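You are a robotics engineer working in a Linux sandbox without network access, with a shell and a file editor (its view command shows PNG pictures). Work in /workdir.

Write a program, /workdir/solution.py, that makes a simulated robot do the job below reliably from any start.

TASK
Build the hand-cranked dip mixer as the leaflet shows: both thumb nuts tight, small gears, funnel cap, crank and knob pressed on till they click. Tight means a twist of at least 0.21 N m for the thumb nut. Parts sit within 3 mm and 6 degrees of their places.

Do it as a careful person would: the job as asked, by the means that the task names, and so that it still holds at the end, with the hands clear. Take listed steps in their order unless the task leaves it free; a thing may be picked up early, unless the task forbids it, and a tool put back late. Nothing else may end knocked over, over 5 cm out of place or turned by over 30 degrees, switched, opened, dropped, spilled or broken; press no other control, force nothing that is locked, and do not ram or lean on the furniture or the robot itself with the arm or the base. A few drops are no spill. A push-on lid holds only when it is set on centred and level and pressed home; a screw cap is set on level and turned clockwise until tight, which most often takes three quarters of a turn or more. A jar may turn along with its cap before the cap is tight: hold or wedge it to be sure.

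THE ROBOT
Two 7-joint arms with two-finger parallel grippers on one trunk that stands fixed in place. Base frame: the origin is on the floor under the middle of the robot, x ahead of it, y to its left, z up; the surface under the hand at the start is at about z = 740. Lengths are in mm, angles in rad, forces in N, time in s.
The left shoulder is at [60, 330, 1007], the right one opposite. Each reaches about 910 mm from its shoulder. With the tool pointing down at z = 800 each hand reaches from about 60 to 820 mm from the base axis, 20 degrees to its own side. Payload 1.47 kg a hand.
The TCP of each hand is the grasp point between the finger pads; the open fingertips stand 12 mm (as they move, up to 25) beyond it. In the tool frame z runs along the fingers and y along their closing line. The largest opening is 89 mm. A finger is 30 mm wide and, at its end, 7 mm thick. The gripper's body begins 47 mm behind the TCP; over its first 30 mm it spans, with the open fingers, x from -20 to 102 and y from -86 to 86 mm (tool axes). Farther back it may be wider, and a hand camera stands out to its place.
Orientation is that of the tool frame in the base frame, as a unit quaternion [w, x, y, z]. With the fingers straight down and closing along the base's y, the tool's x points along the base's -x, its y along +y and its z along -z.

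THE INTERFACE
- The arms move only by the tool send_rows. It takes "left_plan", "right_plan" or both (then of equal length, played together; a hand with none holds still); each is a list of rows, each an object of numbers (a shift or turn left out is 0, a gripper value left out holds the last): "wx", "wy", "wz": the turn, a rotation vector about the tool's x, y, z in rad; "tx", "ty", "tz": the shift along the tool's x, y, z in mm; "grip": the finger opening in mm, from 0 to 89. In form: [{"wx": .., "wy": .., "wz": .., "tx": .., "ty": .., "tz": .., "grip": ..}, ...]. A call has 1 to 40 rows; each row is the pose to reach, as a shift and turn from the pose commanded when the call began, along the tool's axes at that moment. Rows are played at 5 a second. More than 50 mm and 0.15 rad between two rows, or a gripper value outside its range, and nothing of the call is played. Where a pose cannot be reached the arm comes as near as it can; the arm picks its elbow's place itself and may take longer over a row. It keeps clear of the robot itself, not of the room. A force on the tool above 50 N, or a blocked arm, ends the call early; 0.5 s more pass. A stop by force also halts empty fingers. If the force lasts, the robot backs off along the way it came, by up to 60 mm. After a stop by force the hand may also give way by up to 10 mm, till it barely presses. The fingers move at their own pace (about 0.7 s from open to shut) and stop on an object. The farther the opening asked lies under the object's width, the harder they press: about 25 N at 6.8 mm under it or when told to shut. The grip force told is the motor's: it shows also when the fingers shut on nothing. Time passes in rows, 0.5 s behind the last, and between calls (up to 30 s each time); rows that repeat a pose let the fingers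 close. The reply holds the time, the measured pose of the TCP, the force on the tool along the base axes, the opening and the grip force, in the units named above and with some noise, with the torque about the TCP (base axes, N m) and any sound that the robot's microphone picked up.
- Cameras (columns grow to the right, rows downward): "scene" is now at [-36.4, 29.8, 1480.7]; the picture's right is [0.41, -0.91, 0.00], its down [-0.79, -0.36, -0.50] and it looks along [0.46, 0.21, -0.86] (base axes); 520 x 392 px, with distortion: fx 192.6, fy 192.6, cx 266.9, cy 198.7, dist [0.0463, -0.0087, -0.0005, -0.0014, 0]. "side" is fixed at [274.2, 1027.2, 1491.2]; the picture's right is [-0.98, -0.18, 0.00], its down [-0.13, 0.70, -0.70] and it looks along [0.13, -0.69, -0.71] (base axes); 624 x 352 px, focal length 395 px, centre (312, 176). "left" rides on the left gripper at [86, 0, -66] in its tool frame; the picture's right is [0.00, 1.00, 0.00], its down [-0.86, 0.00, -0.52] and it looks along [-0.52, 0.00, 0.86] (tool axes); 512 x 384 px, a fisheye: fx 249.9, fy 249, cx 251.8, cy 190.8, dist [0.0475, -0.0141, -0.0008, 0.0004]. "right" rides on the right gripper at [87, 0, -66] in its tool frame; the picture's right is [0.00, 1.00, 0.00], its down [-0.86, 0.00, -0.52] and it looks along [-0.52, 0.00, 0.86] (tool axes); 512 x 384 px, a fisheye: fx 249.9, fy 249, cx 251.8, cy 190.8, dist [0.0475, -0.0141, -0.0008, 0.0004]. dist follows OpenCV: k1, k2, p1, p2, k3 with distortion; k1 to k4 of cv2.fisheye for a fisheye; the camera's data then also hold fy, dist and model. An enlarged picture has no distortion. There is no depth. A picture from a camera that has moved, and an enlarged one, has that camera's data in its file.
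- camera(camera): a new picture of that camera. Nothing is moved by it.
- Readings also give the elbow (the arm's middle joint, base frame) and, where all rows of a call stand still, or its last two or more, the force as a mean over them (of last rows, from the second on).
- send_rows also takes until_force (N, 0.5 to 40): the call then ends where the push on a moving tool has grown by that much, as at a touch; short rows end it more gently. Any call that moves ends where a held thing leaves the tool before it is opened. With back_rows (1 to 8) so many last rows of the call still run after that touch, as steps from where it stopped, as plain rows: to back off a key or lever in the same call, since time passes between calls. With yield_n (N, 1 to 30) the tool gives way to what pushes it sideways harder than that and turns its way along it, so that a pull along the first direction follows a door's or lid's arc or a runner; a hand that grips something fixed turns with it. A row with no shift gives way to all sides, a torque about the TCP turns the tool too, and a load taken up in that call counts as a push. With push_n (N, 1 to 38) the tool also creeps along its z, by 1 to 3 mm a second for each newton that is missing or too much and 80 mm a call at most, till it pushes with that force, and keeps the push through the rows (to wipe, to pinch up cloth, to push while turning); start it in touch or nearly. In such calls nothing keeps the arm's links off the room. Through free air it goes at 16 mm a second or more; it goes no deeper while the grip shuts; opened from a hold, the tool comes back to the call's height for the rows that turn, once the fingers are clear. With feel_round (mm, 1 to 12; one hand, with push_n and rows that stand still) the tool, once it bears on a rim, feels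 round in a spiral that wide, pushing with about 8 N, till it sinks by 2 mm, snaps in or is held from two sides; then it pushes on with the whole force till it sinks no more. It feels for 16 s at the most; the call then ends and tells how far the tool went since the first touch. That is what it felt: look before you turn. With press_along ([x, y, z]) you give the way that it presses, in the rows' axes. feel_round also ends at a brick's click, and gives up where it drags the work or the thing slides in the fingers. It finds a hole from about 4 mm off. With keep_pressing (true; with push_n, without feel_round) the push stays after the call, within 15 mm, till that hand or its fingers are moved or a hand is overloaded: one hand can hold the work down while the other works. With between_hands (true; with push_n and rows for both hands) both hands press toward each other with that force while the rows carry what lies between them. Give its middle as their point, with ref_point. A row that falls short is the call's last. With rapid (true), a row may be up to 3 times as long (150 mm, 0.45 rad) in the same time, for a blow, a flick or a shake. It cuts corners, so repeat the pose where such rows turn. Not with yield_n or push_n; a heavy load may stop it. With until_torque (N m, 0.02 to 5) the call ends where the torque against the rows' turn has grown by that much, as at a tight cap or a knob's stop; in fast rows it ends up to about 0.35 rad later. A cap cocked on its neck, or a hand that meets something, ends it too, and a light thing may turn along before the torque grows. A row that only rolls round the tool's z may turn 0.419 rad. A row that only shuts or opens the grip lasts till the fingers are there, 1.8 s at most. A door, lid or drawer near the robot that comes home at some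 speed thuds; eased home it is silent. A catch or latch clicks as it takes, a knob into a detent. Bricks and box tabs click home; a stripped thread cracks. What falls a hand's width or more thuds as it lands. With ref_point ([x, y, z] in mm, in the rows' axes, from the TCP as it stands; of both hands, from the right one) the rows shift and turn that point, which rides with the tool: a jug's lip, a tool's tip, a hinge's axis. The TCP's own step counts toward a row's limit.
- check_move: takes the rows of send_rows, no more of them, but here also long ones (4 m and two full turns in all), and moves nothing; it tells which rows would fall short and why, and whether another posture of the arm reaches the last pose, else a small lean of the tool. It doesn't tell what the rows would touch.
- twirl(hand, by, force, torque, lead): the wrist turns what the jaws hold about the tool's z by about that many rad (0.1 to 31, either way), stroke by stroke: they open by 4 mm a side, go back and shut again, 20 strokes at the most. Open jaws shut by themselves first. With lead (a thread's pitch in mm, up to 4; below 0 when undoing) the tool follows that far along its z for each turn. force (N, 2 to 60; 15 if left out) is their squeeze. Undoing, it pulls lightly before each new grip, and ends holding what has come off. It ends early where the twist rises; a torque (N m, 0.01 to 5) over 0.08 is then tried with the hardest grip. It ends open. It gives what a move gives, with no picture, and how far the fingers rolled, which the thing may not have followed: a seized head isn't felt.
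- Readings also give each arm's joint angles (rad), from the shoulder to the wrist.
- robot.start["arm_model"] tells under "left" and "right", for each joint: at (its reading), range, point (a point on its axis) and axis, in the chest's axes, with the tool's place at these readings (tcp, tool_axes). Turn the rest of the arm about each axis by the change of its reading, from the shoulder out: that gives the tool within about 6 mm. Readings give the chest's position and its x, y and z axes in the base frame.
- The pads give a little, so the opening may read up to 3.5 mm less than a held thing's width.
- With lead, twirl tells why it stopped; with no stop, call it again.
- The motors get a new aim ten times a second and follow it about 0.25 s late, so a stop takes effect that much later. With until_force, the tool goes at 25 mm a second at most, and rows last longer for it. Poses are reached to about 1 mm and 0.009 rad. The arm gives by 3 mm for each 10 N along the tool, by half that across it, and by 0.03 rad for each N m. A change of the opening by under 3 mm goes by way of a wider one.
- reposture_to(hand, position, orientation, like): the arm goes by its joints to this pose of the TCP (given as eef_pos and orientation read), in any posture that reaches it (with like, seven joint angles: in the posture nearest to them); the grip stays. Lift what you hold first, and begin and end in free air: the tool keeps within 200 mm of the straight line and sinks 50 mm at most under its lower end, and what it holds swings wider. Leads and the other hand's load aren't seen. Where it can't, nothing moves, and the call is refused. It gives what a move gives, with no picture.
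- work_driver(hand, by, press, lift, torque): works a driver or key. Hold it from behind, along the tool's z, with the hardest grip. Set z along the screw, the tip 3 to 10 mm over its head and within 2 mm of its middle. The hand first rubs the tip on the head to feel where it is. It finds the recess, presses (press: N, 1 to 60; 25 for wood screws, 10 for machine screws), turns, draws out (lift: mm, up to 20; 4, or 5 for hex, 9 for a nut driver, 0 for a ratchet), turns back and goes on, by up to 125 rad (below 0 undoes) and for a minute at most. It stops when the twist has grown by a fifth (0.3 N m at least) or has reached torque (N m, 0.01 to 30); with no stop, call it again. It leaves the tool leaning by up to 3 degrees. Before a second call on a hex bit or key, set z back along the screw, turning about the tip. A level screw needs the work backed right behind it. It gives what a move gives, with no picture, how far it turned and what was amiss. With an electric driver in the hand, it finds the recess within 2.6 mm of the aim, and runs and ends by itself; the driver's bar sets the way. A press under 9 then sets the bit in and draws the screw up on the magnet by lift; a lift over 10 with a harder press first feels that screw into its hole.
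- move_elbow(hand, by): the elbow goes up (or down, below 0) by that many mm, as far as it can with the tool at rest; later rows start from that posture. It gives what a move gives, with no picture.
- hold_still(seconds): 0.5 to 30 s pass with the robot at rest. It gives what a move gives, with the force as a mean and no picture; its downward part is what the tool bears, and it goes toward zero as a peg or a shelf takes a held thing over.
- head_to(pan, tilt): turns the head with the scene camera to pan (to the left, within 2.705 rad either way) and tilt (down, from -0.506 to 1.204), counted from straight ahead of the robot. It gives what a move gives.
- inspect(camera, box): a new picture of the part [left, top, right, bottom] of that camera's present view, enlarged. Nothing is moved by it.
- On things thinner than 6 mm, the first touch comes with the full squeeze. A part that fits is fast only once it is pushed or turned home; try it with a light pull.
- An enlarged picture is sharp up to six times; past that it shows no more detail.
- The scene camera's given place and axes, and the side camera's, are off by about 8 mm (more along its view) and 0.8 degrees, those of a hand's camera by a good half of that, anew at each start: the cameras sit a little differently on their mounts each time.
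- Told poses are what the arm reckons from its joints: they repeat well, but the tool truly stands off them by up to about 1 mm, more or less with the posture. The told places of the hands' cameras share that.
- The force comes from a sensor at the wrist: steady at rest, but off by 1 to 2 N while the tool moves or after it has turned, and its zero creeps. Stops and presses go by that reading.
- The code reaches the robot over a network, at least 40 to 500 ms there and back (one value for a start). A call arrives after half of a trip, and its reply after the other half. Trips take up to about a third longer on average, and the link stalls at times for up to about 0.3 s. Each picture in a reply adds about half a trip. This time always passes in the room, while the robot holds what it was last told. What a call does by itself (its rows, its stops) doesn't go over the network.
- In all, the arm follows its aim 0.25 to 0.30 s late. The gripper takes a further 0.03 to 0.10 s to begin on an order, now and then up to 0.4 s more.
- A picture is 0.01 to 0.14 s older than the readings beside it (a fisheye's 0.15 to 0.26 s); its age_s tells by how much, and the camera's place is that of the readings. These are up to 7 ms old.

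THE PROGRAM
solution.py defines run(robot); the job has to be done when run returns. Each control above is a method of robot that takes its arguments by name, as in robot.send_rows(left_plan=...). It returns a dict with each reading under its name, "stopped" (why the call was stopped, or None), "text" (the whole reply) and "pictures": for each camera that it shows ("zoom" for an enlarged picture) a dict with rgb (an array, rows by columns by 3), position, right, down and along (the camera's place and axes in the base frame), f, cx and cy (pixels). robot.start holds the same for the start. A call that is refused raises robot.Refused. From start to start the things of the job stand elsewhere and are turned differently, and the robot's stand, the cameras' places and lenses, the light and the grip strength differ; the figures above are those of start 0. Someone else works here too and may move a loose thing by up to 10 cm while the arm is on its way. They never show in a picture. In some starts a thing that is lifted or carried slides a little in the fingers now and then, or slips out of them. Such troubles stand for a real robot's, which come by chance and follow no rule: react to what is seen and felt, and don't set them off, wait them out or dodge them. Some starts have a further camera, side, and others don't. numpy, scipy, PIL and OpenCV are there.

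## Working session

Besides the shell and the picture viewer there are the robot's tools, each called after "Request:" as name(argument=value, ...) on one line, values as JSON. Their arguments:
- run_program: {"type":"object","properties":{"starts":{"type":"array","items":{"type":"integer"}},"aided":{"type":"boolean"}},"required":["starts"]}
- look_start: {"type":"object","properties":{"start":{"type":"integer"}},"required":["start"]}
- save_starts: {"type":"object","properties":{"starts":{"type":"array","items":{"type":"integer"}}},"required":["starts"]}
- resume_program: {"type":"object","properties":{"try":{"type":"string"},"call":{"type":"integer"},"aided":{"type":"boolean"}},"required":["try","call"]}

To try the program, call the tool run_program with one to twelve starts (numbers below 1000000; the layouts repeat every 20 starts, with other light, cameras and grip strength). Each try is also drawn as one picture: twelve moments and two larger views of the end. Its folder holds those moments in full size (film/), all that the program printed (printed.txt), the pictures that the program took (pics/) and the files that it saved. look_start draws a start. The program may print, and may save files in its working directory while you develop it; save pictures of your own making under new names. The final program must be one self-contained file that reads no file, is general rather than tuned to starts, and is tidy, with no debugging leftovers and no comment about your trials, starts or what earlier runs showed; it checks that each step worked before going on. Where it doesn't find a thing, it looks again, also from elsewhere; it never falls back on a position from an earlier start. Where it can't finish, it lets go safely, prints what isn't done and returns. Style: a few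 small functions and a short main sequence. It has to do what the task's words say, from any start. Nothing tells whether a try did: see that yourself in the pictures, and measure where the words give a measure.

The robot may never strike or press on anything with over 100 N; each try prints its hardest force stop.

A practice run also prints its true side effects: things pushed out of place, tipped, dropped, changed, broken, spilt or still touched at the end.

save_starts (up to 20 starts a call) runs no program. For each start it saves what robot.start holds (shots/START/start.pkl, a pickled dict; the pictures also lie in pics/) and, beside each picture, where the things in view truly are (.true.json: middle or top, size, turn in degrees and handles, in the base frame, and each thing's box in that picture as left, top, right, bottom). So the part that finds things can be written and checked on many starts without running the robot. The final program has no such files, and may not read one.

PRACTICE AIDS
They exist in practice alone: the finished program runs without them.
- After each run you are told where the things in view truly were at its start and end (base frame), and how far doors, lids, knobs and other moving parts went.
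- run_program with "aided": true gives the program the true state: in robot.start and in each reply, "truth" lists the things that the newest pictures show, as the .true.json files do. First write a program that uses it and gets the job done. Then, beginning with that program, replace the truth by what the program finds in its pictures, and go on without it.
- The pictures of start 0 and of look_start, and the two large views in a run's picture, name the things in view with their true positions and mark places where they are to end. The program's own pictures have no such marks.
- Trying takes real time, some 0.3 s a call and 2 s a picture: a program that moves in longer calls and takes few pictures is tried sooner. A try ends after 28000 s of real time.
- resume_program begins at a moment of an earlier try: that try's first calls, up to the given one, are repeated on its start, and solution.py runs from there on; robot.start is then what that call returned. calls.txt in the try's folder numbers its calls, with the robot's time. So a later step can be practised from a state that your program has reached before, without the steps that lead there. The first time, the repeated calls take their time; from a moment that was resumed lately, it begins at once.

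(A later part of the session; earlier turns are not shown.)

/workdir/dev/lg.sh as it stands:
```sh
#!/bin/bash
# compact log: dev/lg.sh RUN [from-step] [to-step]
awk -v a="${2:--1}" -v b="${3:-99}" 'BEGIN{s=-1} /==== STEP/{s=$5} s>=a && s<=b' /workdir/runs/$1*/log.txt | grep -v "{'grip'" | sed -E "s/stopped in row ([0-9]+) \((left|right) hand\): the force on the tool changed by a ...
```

```bash
cd /workdir; W=330 dev/lg.sh 015_start42 11 99 | grep -v -E "choose|\] [lr] 1 \{|uf: [45]\} -> .* w [0-9.]+ $" | cut -c1-300
```

```text
[621] ==== STEP 11 cover
[632] fit#1 cover 2 m 0.49 d [0.48 0.55 1.43] deg [-0.51 1.92 -0.04] at [694.34 596.61 754.6] tilt 0.4
[632] fit#2 cover 2 m 0.63 d [0.54 0.4 1.36] deg [-0.42 1.88 0.01] at [686.41 596.93 754.47] tilt 0.4
[632] fit#3 cover 2 m 0.62 d [0.01 0.07 0.15] deg [0. -0.03 -0.03] at [686.36 596.99 754.64] tilt 0.0
[632] fit#4 cover 2 m 0.63 d [0. 0. 0.] deg [-0. 0. 0.] at [686.41 596.93 754.47] tilt 0.4
[638] fit#5 cover 1 m 0.68 d [0.5 0.06 0.04] deg [0.03 -0.01 -0.03] at [686.86 597.06 754.68] tilt 0.1
[642] l 3 {tx: 0.08, ty: -0.08, tz: -20.0} -> [685.4 596.9 805.4] F [0. 0.1 -1.1] M [-0.01 0.02 0.] w 12.0 
[644] fit#6 cover 1 m 0.65 d [0.67 0.46 -0.21] deg [-0.12 -0.05 0.29] at [687.47 596.23 774.46] tilt 0.2
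[644] fit#7 cover 1 m 0.65 d [0.72 0.28 -0.21] deg [-0.25 -0.18 0.22] at [687.49 596.37 774.45] tilt 0.0
[652] fit#8 mixer 2 m 0.56 d [1.28 -0.21 0.57] deg [-0.01 -0.19 -0.79] at [1.09 6.5 -1.04] tilt 0.2
[652] fit#9 base 2 m 0.66 d [0.1 -0.71 -0.04] deg [-0.04 -0.06 -0.05] at [494.36 223.84 740.15] tilt 0.2
[655] fit#10 cover 1 m 0.69 d [-0.07 -0.19 0.02] deg [0.02 -0.01 -0.28] at [494.04 224.62 917.44] tilt 0.2
[655] fit#11 cover 1 m 0.69 d [-0.07 -0.17 0.02] deg [0.03 -0.03 -0.27] at [494.03 224.6 917.43] tilt 0.2
[658] l 27 {tx: -0.16, ty: 0.71, tz: 53.49} {uf: 5} -> [492.2 224.7 912.4] F [-0.5 0. 0.3] M [-0.04 -0.04 0.07] w 12.0 STOP21
[658] HEIGHT 14.502798281360356
[659] l 2 {} {push_n: 8, feel_round: 3, press_along: [-0.01, 0.0, 1.0]} -> [492.7 223.3 898.3] F [0. -0.1 -0.1] M [0.03 0.01 0.01] w 12.0 {the left tool went since the first touch: [0.3, -1.1, -13.6]} stopped in row 2 (left hand): it sank and bears again, or is held from two sides; the commanded pos
[660] l 2 {tx: 0.02, ty: 0.01, tz: 3.38} {uf: 5} -> [492.8 223.3 898.3] F [-0.2 0. 0.1] M [0. 0. 0.02] w 12.0 STOP2
[662] l 4 {tz: -25.0} -> [493.1 223.6 923.2] F [-0.2 0.1 -0.4] M [0. -0.02 -0.01] w 24.4 
[668] fit#12 cover 2 m 0.72 d [0.29 -0.95 0.46] deg [0.11 0.22 0.04] at [494.34 223.13 867.62] tilt 0.1
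[668] fit#13 cover 2 m 0.58 d [0.35 -0.95 0.57] deg [0.11 0.14 0.04] at [502.4 222.52 867.73] tilt 0.0
[668] fit#14 cover 2 m 0.72 d [0. 0.01 0.07] deg [0. 0.01 0.] at [494.36 223.14 867.68] tilt 0.0
[668] fit#15 cover 2 m 0.72 d [0. -0. 0.] deg [0. -0. -0.] at [494.34 223.13 867.63] tilt 0.1
[668] ==== STEP 12 nut
[676] fit#16 nut 2 m 0.60 d [1.16 -0.22 -0.38] deg [0.29 -0.22 -7.52] at [414.39 46.65 749.54] tilt 1.6
[676] fit#17 nut 2 m 0.59 d [1.19 -0.19 -0.38] deg [1.33 -0.38 11.02] at [414.47 46.76 749.53] tilt 1.2
[676] fit#18 nut 2 m 0.60 d [1.17 -0.2 -0.39] deg [0.81 -0.3 1.85] at [414.43 46.71 749.53] tilt 1.3
[676] fit#19 nut 2 m 0.56 d [0.16 -0.02 0.06] deg [0. 0. -0.18] at [414.78 46.71 749.58] tilt 0.0
[676] fit#20 nut 2 m 0.61 d [0. -0. 0.] deg [0. -0. 0.02] at [414.43 46.71 749.53] tilt 1.3
[680] fit#21 nut 1 m 0.69 d [-0.15 0.03 0.17] deg [0.01 -0.01 0.] at [414.28 46.74 749.7] tilt 1.3
[684] l 3 {tx: -0.36, ty: 0.24, tz: -20.0} -> [414.7 46.7 802.5] F [0.1 0. -0.1] M [-0.01 0.01 0.] w 28.8 
[686] fit#22 nut 1 m 0.70 d [-0.39 0.11 -0.05] deg [0. 0.01 0.04] at [413.4 46.74 768.79] tilt 1.2
[686] fit#23 nut 1 m 0.69 d [-0.38 0.12 -0.13] deg [0.15 0.48 0.05] at [413.55 46.7 768.87] tilt 0.8
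[693] fit#24 mixer 2 m 0.37 d [-1.12 -0.42 -0.05] deg [0.02 0.01 0.06] at [-0.95 -0.54 -0.1] tilt 0.0
[693] fit#25 base 2 m 0.60 d [-0.12 0.9 -0.] deg [0.05 -0. -0.02] at [493.15 224.5 740.] tilt 0.1
[696] fit#26 nut 1 m 0.64 d [0.03 0.13 0.01] deg [0. 0. -0.06] at [498.09 297.13 900.86] tilt 0.1
[696] fit#27 nut 1 m 0.64 d [0.06 0.15 -0.03] deg [0.16 0.18 -0.01] at [498.18 297.13 900.9] tilt 0.3
[699] l 17 {tx: -0.49, ty: -0.91, tz: 32.77} {uf: 5} -> [498.8 296.4 912.2] F [0.2 0.1 0.3] M [0.01 0.03 0.] w 28.8 STOP13
[699] HEIGHT 7.780599857055222
[700] twirl l 1 {} {by: 6.3, force: 20, torque: 0.28, lead: 1.25} -> [498.9 296.3 910.7] F [0.3 0.2 -0.1] M [-0.04 0.05 0.] w 44.4 {fingers rolled: 6.301, strokes: 4} [fingers rolled: 6.301, strokes: 4]
[702] fit#28 nut 1 m 0.55 d [0.08 0.11 -0.88] deg [-0. -0. -0.74] at [498.36 296.25 877.88] tilt 0.4
[702] fit#29 nut 1 m 0.54 d [0.07 0.09 -0.89] deg [-0. 0. -9.77] at [498.34 296.23 877.87] tilt 0.4
[702] fit#30 nut 1 m 0.55 d [0.12 0.12 -0.85] deg [0. 0. 8.28] at [498.4 296.27 877.91] tilt 0.4
[702] NUT 0.5537776 6.903567004598585
[703] twirl l 1 {} {by: 6.3, force: 20, torque: 0.28, lead: 1.25} -> [498.6 296.4 909.5] F [0.1 0.3 0.] M [-0.04 0. 0.] w 44.4 {fingers rolled: 6.301, strokes: 4} [fingers rolled: 6.301, strokes: 4]
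[705] fit#31 nut 1 m 0.57 d [0.06 -0.04 -1.16] deg [-0. 0. -0.89] at [498.42 296.21 876.73] tilt 0.4
[705] fit#32 nut 1 m 0.56 d [0.04 -0.05 -1.18] deg [-0. 0. -9.98] at [498.39 296.2 876.7] tilt 0.4
[705] fit#33 nut 1 m 0.56 d [0.08 -0.04 -1.14] deg [0. 0. 8.23] at [498.45 296.22 876.74] tilt 0.4
[705] NUT 0.56822896 5.74731499663244
[706] twirl l 1 {} {by: 6.3, force: 20, torque: 0.28, lead: 1.25} -> [498.2 296.2 908.4] F [0. 0.2 0.1] M [-0.03 0. 0.01] w 44.4 {fingers rolled: 6.301, strokes: 4} [fingers rolled: 6.301, strokes: 4]
[708] fit#34 nut 1 m 0.57 d [-0.01 -0.07 -1.22] deg [-0. -0. -1.47] at [498.41 296.14 875.51] tilt 0.4
[708] fit#35 nut 1 m 0.55 d [-0.03 -0.08 -1.24] deg [-0. -0. -10.64] at [498.38 296.12 875.49] tilt 0.4
[708] fit#36 nut 1 m 0.55 d [0.01 -0.06 -1.21] deg [0. 0. 7.68] at [498.44 296.15 875.52] tilt 0.4
[708] NUT 0.56746364 4.53132769218962
[709] twirl l 1 {} {by: 6.3, force: 20, torque: 0.28, lead: 1.25} -> [498.4 296.2 907.1] F [0.1 0.3 -0.1] M [-0.05 0. 0.] w 44.4 {fingers rolled: 6.301, strokes: 4} [fingers rolled: 6.301, strokes: 4]
[711] fit#37 nut 1 m 0.58 d [0.16 0.01 -1.55] deg [0. 0. -0.9] at [498.57 296.15 873.96] tilt 0.4
[711] fit#38 nut 1 m 0.55 d [0.13 0.01 -1.58] deg [-0. 0. -10.04] at [498.53 296.15 873.94] tilt 0.4
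[711] fit#39 nut 1 m 0.58 d [0.17 0.02 -1.54] deg [0. 0. 8.2] at [498.59 296.16 873.97] tilt 0.4
[711] NUT 0.57769334 2.9909457057754025
[712] twirl l 1 {} {by: 6.3, force: 20, torque: 0.28, lead: 1.25} -> [497.7 296.3 905.7] F [0. 0.4 -0.1] M [-0.06 0. 0.] w 44.4 {fingers rolled: 6.301, strokes: 4} [fingers rolled: 6.301, strokes: 4]
[714] fit#40 nut 1 m 0.58 d [0.03 0.01 -1.] deg [-0. -0. -0.29] at [498.62 296.17 872.98] tilt 0.4
[714] fit#41 nut 1 m 0.57 d [0.01 0. -1.01] deg [-0. -0. -9.42] at [498.59 296.16 872.96] tilt 0.4
[714] fit#42 nut 1 m 0.57 d [0.04 0.01 -0.98] deg [0. -0. 8.85] at [498.64 296.18 872.99] tilt 0.4
[714] NUT 0.58465904 1.99525550239332
[715] twirl l 1 {} {by: 6.3, force: 20, torque: 0.28, lead: 1.25} -> [498. 296.2 904.8] F [0. 0.3 0.] M [-0.05 0.01 0.01] w 44.4 {fingers rolled: 6.301, strokes: 4} [fingers rolled: 6.301, strokes: 4]
[717] fit#43 nut 1 m 0.59 d [0.04 0.15 -1.02] deg [-0. -0. -0.77] at [498.65 296.32 871.95] tilt 0.4
[717] fit#44 nut 1 m 0.56 d [0.03 0.14 -1.04] deg [-0. 0. -9.86] at [498.64 296.3 871.94] tilt 0.4
[717] fit#45 nut 1 m 0.56 d [0.05 0.16 -1.01] deg [0. -0. 8.34] at [498.68 296.33 871.96] tilt 0.4
[717] NUT 0.58589566 0.9702710741505598
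[718] twirl l 1 {} {by: 6.3, force: 20, torque: 0.28, lead: 1.25} -> [498.4 296.2 904.9] F [0.1 0.4 -0.1] M [-0.06 0.01 0.] w 44.4 {fingers rolled: 0.017, strokes: 2} the twist at the wrist rose to the torque asked for [fingers rolled: 0.017, strokes: 2]
[720] fit#46 nut 1 m 0.19 d [0.06 0.01 -0.85] deg [0. -0. 4.3] at [498.72 296.34 871.1] tilt 0.4
[720] fit#47 nut 1 m 0.58 d [0.07 0.15 -0.04] deg [-0. -0. 5.4] at [498.73 296.48 871.92] tilt 0.4
[720] fit#48 nut 1 m 0.57 d [0.04 0.13 -0.03] deg [-0. -0. -4.54] at [498.69 296.45 871.92] tilt 0.4
[720] NUT 0.58435136 0.9349431063302518
[722] l 3 {tz: -20.0} -> [497.9 296.1 925.1] F [-0.1 0.4 -0.2] M [-0.07 -0.02 0.] w 56.4 
[728] fit#49 nut 2 m 0.60 d [0.24 -0.19 0.78] deg [-1.74 -0.32 9.58] at [498.68 295.91 871.76] tilt 1.8
[728] fit#50 nut 2 m 0.60 d [0.25 -0.2 0.78] deg [-1.78 -0.43 0.12] at [498.69 295.89 871.76] tilt 1.9
[728] fit#51 nut 2 m 0.60 d [0.2 -0.2 0.77] deg [-1.8 -0.32 -9.41] at [498.6 295.88 871.75] tilt 1.9
[728] fit#52 nut 2 m 0.56 d [-0.07 0.1 -0.12] deg [-0. 0. -0.02] at [498.54 296.25 871.64] tilt 0.0
[728] fit#53 nut 2 m 0.61 d [0.01 0. 0.] deg [-0.01 -0.01 -0.01] at [498.7 295.89 871.77] tilt 1.9
[728] ==== STEP 13 nut
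[735] fit#54 nut 2 m 0.61 d [1.41 0.21 -1.01] deg [2.82 -1.37 8.83] at [382.19 306.94 739.5] tilt 1.0
[735] fit#55 nut 2 m 0.61 d [1.39 0.22 -1.01] deg [3.16 -1.65 -0.39] at [382.17 307. 739.51] tilt 0.9
[735] fit#56 nut 2 m 0.59 d [1.37 0.2 -0.97] deg [3.14 -1.89 -9.69] at [382.14 306.97 739.54] tilt 0.8
[735] fit#57 nut 2 m 0.56 d [-0.08 0.01 0.05] deg [0. -0. 0.06] at [381.96 307.03 739.55] tilt 0.0
[735] fit#58 nut 2 m 0.62 d [0.01 0. -0.01] deg [0.01 -0.01 -0.] at [382.18 307. 739.5] tilt 0.9
[741] fit#59 nut 1 m 0.53 d [0.01 -0.13 0.14] deg [-0.01 0.02 0.] at [382.18 306.87 739.64] tilt 0.9
[745] l 9 {tx: 1.02, ty: 0.77, tz: -64.99} -> [381.8 307.1 836.] F [0. -0.2 -0.1] M [0.02 0. 0.] w 28.8 
[747] fit#60 nut 1 m 0.52 d [-0.35 0.21 -0.35] deg [-0. -0.02 0.01] at [382.17 306.63 804.85] tilt 1.1
[747] fit#61 nut 1 m 0.76 d [-0.15 0.2 -0.33] deg [-0.13 -1.83 0.12] at [381.9 306.47 804.84] tilt 1.2
[754] fit#62 mixer 2 m 0.40 d [0.75 0.2 -0.33] deg [-0.03 -0.01 0.2] at [1.5 -2.04 -0.35] tilt 0.0
[754] fit#63 base 2 m 0.54 d [0.1 -0.3 0.11] deg [0.05 -0. -0.] at [493.79 224.45 739.8] tilt 0.1
[757] fit#64 nut 1 m 0.62 d [-0. -0.03 0.03] deg [0. 0. -0.15] at [487.76 152.6 900.6] tilt 0.1
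[757] fit#65 nut 1 m 0.62 d [-0.07 -0.02 0.1] deg [0.08 0.04 -0.12] at [487.72 152.62 900.53] tilt 0.1
[760] l 17 {tx: -1.8, ty: -0.07, tz: 33.35, wy: -0.01} {uf: 5} -> [487.5 152.9 910.4] F [0.3 -0.2 0.3] M [-0.01 0.04 -0.02] w 28.8 STOP12
[760] HEIGHT 8.599315966816903
[761] twirl l 1 {} {by: 6.3, force: 20, torque: 0.28, lead: 1.25} -> [486.9 153. 908.9] F [0.1 0. 0.] M [0.01 0.01 0.] w 44.4 {fingers rolled: 6.301, strokes: 4} [fingers rolled: 6.301, strokes: 4]
[763] fit#66 nut 1 m 0.61 d [0.01 -0.03 -1.37] deg [0. -0. -1.16] at [487.78 152.66 878.04] tilt 0.1
[763] fit#67 nut 1 m 0.59 d [0. -0.04 -1.38] deg [-0. 0. -10.23] at [487.77 152.66 878.03] tilt 0.1
[763] fit#68 nut 1 m 0.60 d [0.02 -0.03 -1.36] deg [0. -0. 7.89] at [487.78 152.67 878.04] tilt 0.1
[763] NUT 0.6082137 7.234275398080172
[764] twirl l 1 {} {by: 6.3, force: 20, torque: 0.28, lead: 1.25} -> [487.3 152.7 907.4] F [0.1 0. 0.] M [0.01 0.01 0.] w 44.4 {fingers rolled: 6.301, strokes: 4} [fingers rolled: 6.301, strokes: 4]
[766] fit#69 nut 1 m 0.57 d [0.14 0.08 -1.5] deg [0. 0. -1.38] at [487.91 152.74 876.54] tilt 0.1
[766] fit#70 nut 1 m 0.56 d [0.12 0.07 -1.52] deg [-0. 0. -10.46] at [487.9 152.73 876.52] tilt 0.1
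[766] fit#71 nut 1 m 0.57 d [0.14 0.08 -1.51] deg [0.01 0. 7.68] at [487.91 152.74 876.53] tilt 0.1
[766] NUT 0.57230806 5.732658416043137
[767] twirl l 1 {} {by: 6.3, force: 20, torque: 0.28, lead: 1.25} -> [487.2 152.8 906.] F [0. -0.1 0.] M [0.02 -0.01 0.] w 44.4 {fingers rolled: 6.301, strokes: 4} [fingers rolled: 6.301, strokes: 4]
[769] fit#72 nut 1 m 0.61 d [-0.01 -0.04 -0.99] deg [0. -0. -1.04] at [487.9 152.69 875.55] tilt 0.1
[769] fit#73 nut 1 m 0.60 d [-0.02 -0.05 -0.99] deg [-0. 0. -10.15] at [487.9 152.69 875.54] tilt 0.1
[769] fit#74 nut 1 m 0.60 d [-0. -0.04 -0.98] deg [0. -0. 7.98] at [487.91 152.7 875.56] tilt 0.1
[769] NUT 0.6130694 4.747019705361822
[770] twirl l 1 {} {by: 6.3, force: 20, torque: 0.28, lead: 1.25} -> [487.3 151.9 905.7] F [-0.1 0. -0.3] M [0. -0.03 -0.01] w 44.4 {fingers rolled: 6.301, strokes: 4} [fingers rolled: 6.301, strokes: 4]
[772] fit#75 nut 1 m 0.59 d [-0.05 -0.17 -1.44] deg [-0. 0. -0.98] at [487.85 152.52 874.11] tilt 0.1
[772] fit#76 nut 1 m 0.57 d [-0.06 -0.18 -1.44] deg [-0. 0. -10.05] at [487.85 152.51 874.11] tilt 0.1
[772] fit#77 nut 1 m 0.59 d [-0.03 -0.18 -1.43] deg [0. -0. 8.08] at [487.87 152.52 874.12] tilt 0.1
[772] NUT 0.594036 3.306977500106086
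[773] twirl l 1 {} {by: 6.3, force: 20, torque: 0.28, lead: 1.25} -> [487.3 151.6 904.6] F [0. -0.1 -0.2] M [0.02 -0.01 -0.01] w 44.4 {fingers rolled: 6.301, strokes: 4} [fingers rolled: 6.301, strokes: 4]
[775] fit#78 nut 1 m 0.58 d [0.08 -0.02 -1.19] deg [0. 0. -0.56] at [487.93 152.51 872.92] tilt 0.1
[775] fit#79 nut 1 m 0.56 d [0.07 -0.03 -1.19] deg [-0. 0. -9.68] at [487.92 152.49 872.92] tilt 0.1
[775] fit#80 nut 1 m 0.58 d [0.08 -0.02 -1.19] deg [0. 0. 8.45] at [487.93 152.5 872.92] tilt 0.1
[775] NUT 0.57869416 2.119060459530374
[776] twirl l 1 {} {by: 6.3, force: 20, torque: 0.28, lead: 1.25} -> [487.5 151.7 903.8] F [0. -0.1 -0.2] M [0.02 -0.01 -0.01] w 44.4 {fingers rolled: 6.301, strokes: 4} [fingers rolled: 6.301, strokes: 4]
[778] fit#81 nut 1 m 0.58 d [0.11 0.09 -1.17] deg [0. 0. -0.69] at [488.04 152.6 871.75] tilt 0.1
[778] fit#82 nut 1 m 0.56 d [0.1 0.09 -1.18] deg [-0. 0. -9.81] at [488.03 152.59 871.74] tilt 0.1
[778] fit#83 nut 1 m 0.58 d [0.12 0.09 -1.18] deg [0.01 0. 8.31] at [488.05 152.6 871.74] tilt 0.1
[778] NUT 0.5848802 0.9463505458592181
[779] twirl l 1 {} {by: 6.3, force: 20, torque: 0.28, lead: 1.25} -> [487.6 151.6 904.2] F [-0.1 -0.2 -0.2] M [0.04 -0.02 -0.01] w 43.5 {fingers rolled: 2.688, strokes: 5} the twist at the wrist rose to the torque asked for [fingers rolled: 2.688, strokes: 5]
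[781] fit#84 nut 1 m 0.57 d [0.02 -0.13 -0.26] deg [0.01 0. 6.61] at [488.06 152.47 871.49] tilt 0.1
[781] fit#85 nut 1 m 0.57 d [0.01 -0.13 -0.25] deg [0. 0. -2.47] at [488.06 152.47 871.5] tilt 0.1
[781] fit#86 nut 1 m 0.56 d [-0.01 -0.13 -0.27] deg [0. 0. -12.31] at [488.04 152.47 871.48] tilt 0.1
[781] NUT 0.5745233 0.6889664492180145
[783] l 3 {tz: -20.0} -> [486.4 150.4 923.9] F [0. 0. -0.3] M [0.01 0. -0.01] w 55.6 
[789] fit#87 nut 2 m 0.68 d [-0.16 -0.32 1.46] deg [-0.59 0.26 1.48] at [488.06 152.27 872.27] tilt 0.6
[789] fit#88 nut 2 m 0.68 d [-0.16 -0.33 1.47] deg [-0.69 0.21 -8.07] at [488.06 152.24 872.27] tilt 0.7
[789] fit#89 nut 2 m 0.67 d [-0.17 -0.31 1.45] deg [-0.46 0.29 11.08] at [488.05 152.3 872.26] tilt 0.5
[789] fit#90 nut 2 m 0.68 d [0. 0.04 -0.03] deg [-0. 0. -0.02] at [488.08 152.39 872.24] tilt 0.0
[789] fit#91 nut 2 m 0.69 d [0. -0. 0.01] deg [-0. 0. 0.02] at [488.06 152.26 872.28] tilt 0.6
[789] ==== STEP 14 funnel
[797] fit#92 funnel 2 m 0.56 d [-1.51 -2.36 1.06] deg [-2.69 1.48 0.04] at [635.3 -132.42 780.21] tilt 2.2
[797] fit#93 funnel 2 m 0.51 d [-0.13 1.39 0.8] deg [-0.01 0. -0.03] at [634.82 -129.93 780.99] tilt 0.0
[797] fit#94 funnel 2 m 0.56 d [-0.01 -0.02 0.] deg [-0.03 0.02 0.] at [635.28 -132.45 780.21] tilt 2.2
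[801] fit#95 funnel 1 m 0.38 d [-0.01 0.15 0.03] deg [-0.03 -0. 0.] at [635.28 -132.32 780.24] tilt 2.2
[805] l 7 {tx: 18.63, ty: 0.96, tz: -46.39} -> [628.5 -124.4 907.3] F [0.1 0.1 -0.5] M [-0.02 0.01 -0.02] w 42.0 
[807] fit#96 funnel 1 m 0.42 d [0.87 0.3 -0.19] deg [0. -0.03 0.16] at [635.1 -133.47 830.01] tilt 2.1
[807] fit#97 funnel 1 m 0.65 d [1.42 0.29 -0.89] deg [0.71 -1.75 0.75] at [634.62 -131.61 830.73] tilt 0.2
[814] fit#98 mixer 2 m 0.38 d [0.1 0.38 0.3] deg [0.02 0.04 -0.4] at [-2.15 3.94 0.57] tilt 0.0
[814] fit#99 deck 2 m 0.66 d [0.07 -0.13 0.26] deg [0. -0.01 0.05] at [494.12 223.52 835.37] tilt 0.3
[819] fit#100 funnel 1 m 0.72 d [0.12 -0. -0.07] deg [0. -0.01 0.39] at [458.07 226.65 883.84] tilt 0.2
[819] fit#101 funnel 1 m 0.72 d [0.17 0.03 -0.11] deg [0.3 -0.23 0.27] at [457.94 226.95 883.88] tilt 0.4
[822] l 27 {tx: -20.72, ty: -0.55, tz: 49.56} {uf: 5} -> [449.4 229.3 911.3] F [0.2 0. 0.6] M [-0.01 -0.01 0.] w 42.0 STOP27
[822] HEIGHT 2.021458975905375
[824] l 3 {tz: -20.0} -> [441.8 232.4 930.1] F [0.2 0. 0.1] M [0.01 0.03 0.] w 54.0 
[830] fit#102 funnel 2 m 0.59 d [-0.2 -0.47 1.1] deg [-0.97 -1.28 0.09] at [458.74 225.46 834.33] tilt 1.7
[830] fit#103 funnel 2 m 0.54 d [-0.64 0.35 -0.08] deg [-0. -0. 0.] at [457.37 226.33 834.24] tilt 0.0
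[830] fit#104 funnel 2 m 0.60 d [0. 0. -0.] deg [0. -0.01 0.] at [458.75 225.46 834.33] tilt 1.7
[830] ==== STEP 15 cap
[841] fit#105 cap 2 m 0.58 d [0.88 -0.2 -2.54] deg [-3.31 3.18 -0.1] at [656.03 267.22 739.26] tilt 0.7
[841] fit#106 cap 2 m 0.56 d [0.16 0.04 0.03] deg [-0.01 0. -0.02] at [656.17 267.34 739.29] tilt 0.0
[841] fit#107 cap 2 m 0.59 d [0.01 0.01 0.] deg [-0.01 0.01 -0.] at [656.04 267.23 739.26] tilt 0.8
[847] fit#108 cap 1 m 0.69 d [0.03 0.17 0.04] deg [-0.01 0.01 0.] at [656.2 267.51 739.34] tilt 0.0
[851] l 3 {tx: -0.08, ty: 0.12, tz: -20.0} -> [655.4 268. 785.8] F [-0.1 0. -0.6] M [0. -0.02 -0.01] w 49.6 
[853] fit#109 cap 1 m 0.78 d [-0.43 0.42 -0.09] deg [0. -0.01 -0.] at [654.73 267.43 759.09] tilt 0.4
[853] fit#110 cap 1 m 0.81 d [0.07 0.4 -0.99] deg [0.19 -0.79 0.01] at [655.08 267.49 759.99] tilt 1.0
[860] fit#111 mixer 2 m 0.36 d [0.1 -0.1 0.2] deg [0.02 0.03 0.11] at [0.06 -0.7 0.37] tilt 0.0
[860] fit#112 funnel 2 m 0.46 d [0.08 -0.1 -0.] deg [-0. 0.01 -0.] at [458.89 225.27 834.52] tilt 1.6
[863] fit#113 cap 1 m 0.64 d [0.08 -0.23 -0.36] deg [0.01 -0.02 0.02] at [458.11 226.2 913.64] tilt 0.2
[863] fit#114 cap 1 m 0.70 d [0.38 -0.16 -0.69] deg [0.34 0.1 0.01] at [458.43 226.18 913.97] tilt 0.4
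[866] l 15 {tx: -1.19, ty: -0.13, tz: 29.36} {uf: 5} -> [457.5 226.7 914.] F [0. 0.2 0.9] M [0. 0.01 0.] w 49.6 STOP15
[866] HEIGHT 0.569612807090266
[867] l 14 {tx: 0.08, ty: -0.12, tz: 20.0} {uf: 8} -> [457.8 226.4 914.] F [-0.2 0.3 0.9] M [0. -0.02 0.] w 49.6 STOP5
[867] HEIGHT 0.569612807090266 
[868] l 14 {tx: 0.08, ty: -0.12, tz: 20.0} {uf: 12} -> [458.2 226.6 912.8] F [0.4 0. 0.8] M [-0.02 -0.02 -0.01] w 49.6 {heard: snap} STOP7
[868] HEIGHT -0.6310738980544102 snap
[870] l 3 {tz: -20.0} -> [456.9 226.9 932.5] F [0. 0. 0.] M [0. -0.01 -0.01] w 61.6 
[876] fit#115 cap 2 m 0.68 d [-0.05 0.21 -1.14] deg [-0.03 1.04 0.06] at [457.49 226.36 886.36] tilt 1.0
[876] fit#116 cap 2 m 0.67 d [0.04 0.02 0.08] deg [-0. 0. 0.01] at [457.63 226.38 886.44] tilt 0.0
[876] fit#117 cap 2 m 0.68 d [0. 0. -0.01] deg [0.01 0.01 0.] at [457.49 226.36 886.35] tilt 1.0
[876] ==== STEP 16 crank
[884] fit#118 crank 2 m 0.63 d [-0.69 -0.23 -0.25] deg [0.14 -0.96 -1.1] at [349.46 -158.3 742.93] tilt 13.0
[888] fit#119 crank 1 m 0.65 d [0.2 0.09 0.12] deg [0.01 -0.01 0.] at [349.66 -158.21 743.05] tilt 13.0
[892] l 3 {tx: -4.53, ty: -0.07, tz: -19.48} -> [349.6 -165.7 794.6] F [-0.1 0.1 -0.5] M [0. -0.01 -0.01] w 25.6 
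[894] fit#120 crank 1 m 0.63 d [-0.19 0.14 -0.31] deg [-0.01 0.01 -0.68] at [348.82 -158.44 763.29] tilt 13.1
[894] fit#121 crank 1 m 0.66 d [0.08 0.14 -0.65] deg [-0.33 0.26 -0.63] at [348.78 -158.87 763.54] tilt 12.8
[901] fit#122 mixer 2 m 0.48 d [-0.26 0.8 -0.32] deg [-0.04 -0.01 -0.16] at [-0.76 1.63 -0.23] tilt 0.0
[901] fit#123 drive_gear 2 m 0.54 d [-0.1 0.08 -0.09] deg [-0. 0. 0.] at [524.32 221.52 847.55] tilt 0.3
[904] fit#124 crank 1 m 0.62 d [0.19 -0.1 -0.06] deg [-0.01 0.01 0.12] at [524.15 221.8 920.1] tilt 0.1
[904] fit#125 crank 1 m 0.64 d [0.35 -0.11 -0.21] deg [-0.32 0.25 0.14] at [524.05 221.57 920.25] tilt 0.3
[907] l 17 {tx: -0.12, ty: -0.8, tz: 33.15} {uf: 5} -> [525.1 221.6 922.3] F [-0.1 -0.1 -0.5] M [-0.02 0.01 0.01] w 25.6 {heard: snap} STOP17
[907] HEIGHT 0.8534872768025252
[909] l 4 {tz: -25.0} -> [524.3 222. 947.4] F [-0.1 0.2 -0.1] M [-0.03 -0.01 0.] w 37.7 
[915] fit#126 crank 2 m 0.61 d [0.42 -0.06 0.62] deg [-0.03 0.18 -0.05] at [524.49 221.38 890.14] tilt 0.1
[915] fit#127 crank 2 m 0.62 d [-0. 0.01 -0.01] deg [-0. 0. 0.02] at [524.51 221.4 890.15] tilt 0.0
[915] fit#128 crank 2 m 0.62 d [-0. -0. 0.] deg [-0. 0. 0.] at [524.48 221.37 890.14] tilt 0.1
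[915] ==== STEP 17 knob
[923] fit#129 knob 2 m 0.50 d [-1.21 -1.08 0.09] deg [-1.54 -0.15 -0.02] at [510.14 -227.65 740.37] tilt 1.5
[923] fit#130 knob 2 m 0.44 d [0.08 0.16 -0.22] deg [-0. 0. 0.01] at [510.44 -227.12 740.14] tilt 0.0
[923] fit#131 knob 2 m 0.49 d [0.01 -0. 0.] deg [-0.02 -0.01 -0.] at [510.15 -227.65 740.37] tilt 1.5
[927] fit#132 knob 1 m 0.47 d [0.31 0.02 0.06] deg [0.02 0.02 -0.] at [510.46 -227.62 740.43] tilt 1.5
[931] l 3 {tx: 7.1, ty: 0.4, tz: -18.69} -> [508.5 -218.3 798.9] F [-0.1 0.1 -0.4] M [-0.02 -0.02 0.] w 24.4 
[933] fit#133 knob 1 m 0.50 d [0.41 0.02 -0.11] deg [0.01 -0. 1.21] at [510.29 -228.06 760.28] tilt 1.2
[933] fit#134 knob 1 m 0.63 d [1.18 0.11 -0.92] deg [0.56 -0.38 0.57] at [510.47 -228.29 761.28] tilt 0.7
[941] fit#135 mixer 2 m 0.48 d [0.46 -0.56 -0.11] deg [0.02 -0.07 -0.16] at [1.11 1.12 -0.77] tilt 0.1
[941] fit#136 crank 2 m 0.51 d [-0.28 -0.12 0.1] deg [-0. -0. -0.21] at [525.09 220.7 890.17] tilt 0.1
[944] fit#137 knob 1 m 0.62 d [-0.04 -0.05 -0.11] deg [-0. -0. -0.03] at [520.29 166.81 939.18] tilt 0.1
[944] fit#138 knob 1 m 0.64 d [0.21 -0.05 -0.35] deg [-0.01 -0.22 -0.01] at [520.35 166.79 939.49] tilt 0.3
[947] l 17 {tx: -11.69, ty: -0.64, tz: 30.6} {uf: 5} -> [511.6 168.4 947.6] F [0.3 -0.4 1.3] M [0.1 -0.04 0.] w 24.4 {heard: snap} STOP17
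[947] HEIGHT 0.8797085468374917
[949] l 4 {tz: -25.0} -> [502.7 172.2 970.5] F [0. 0. -0.2] M [0. -0.01 0.] w 36.0 
[955] fit#139 knob 2 m 0.50 d [-0.12 -1.96 -0.13] deg [0.77 -0.51 0.] at [520.28 164.16 909.32] tilt 1.0
[955] fit#140 knob 2 m 0.48 d [-0.13 -0.06 0.24] deg [0. -0. -0.01] at [519.97 163.89 909.56] tilt 0.0
[955] fit#141 knob 2 m 0.50 d [-0. 0. 0.01] deg [-0.01 0.01 -0.] at [520.27 164.16 909.33] tilt 1.0
[955] END
```

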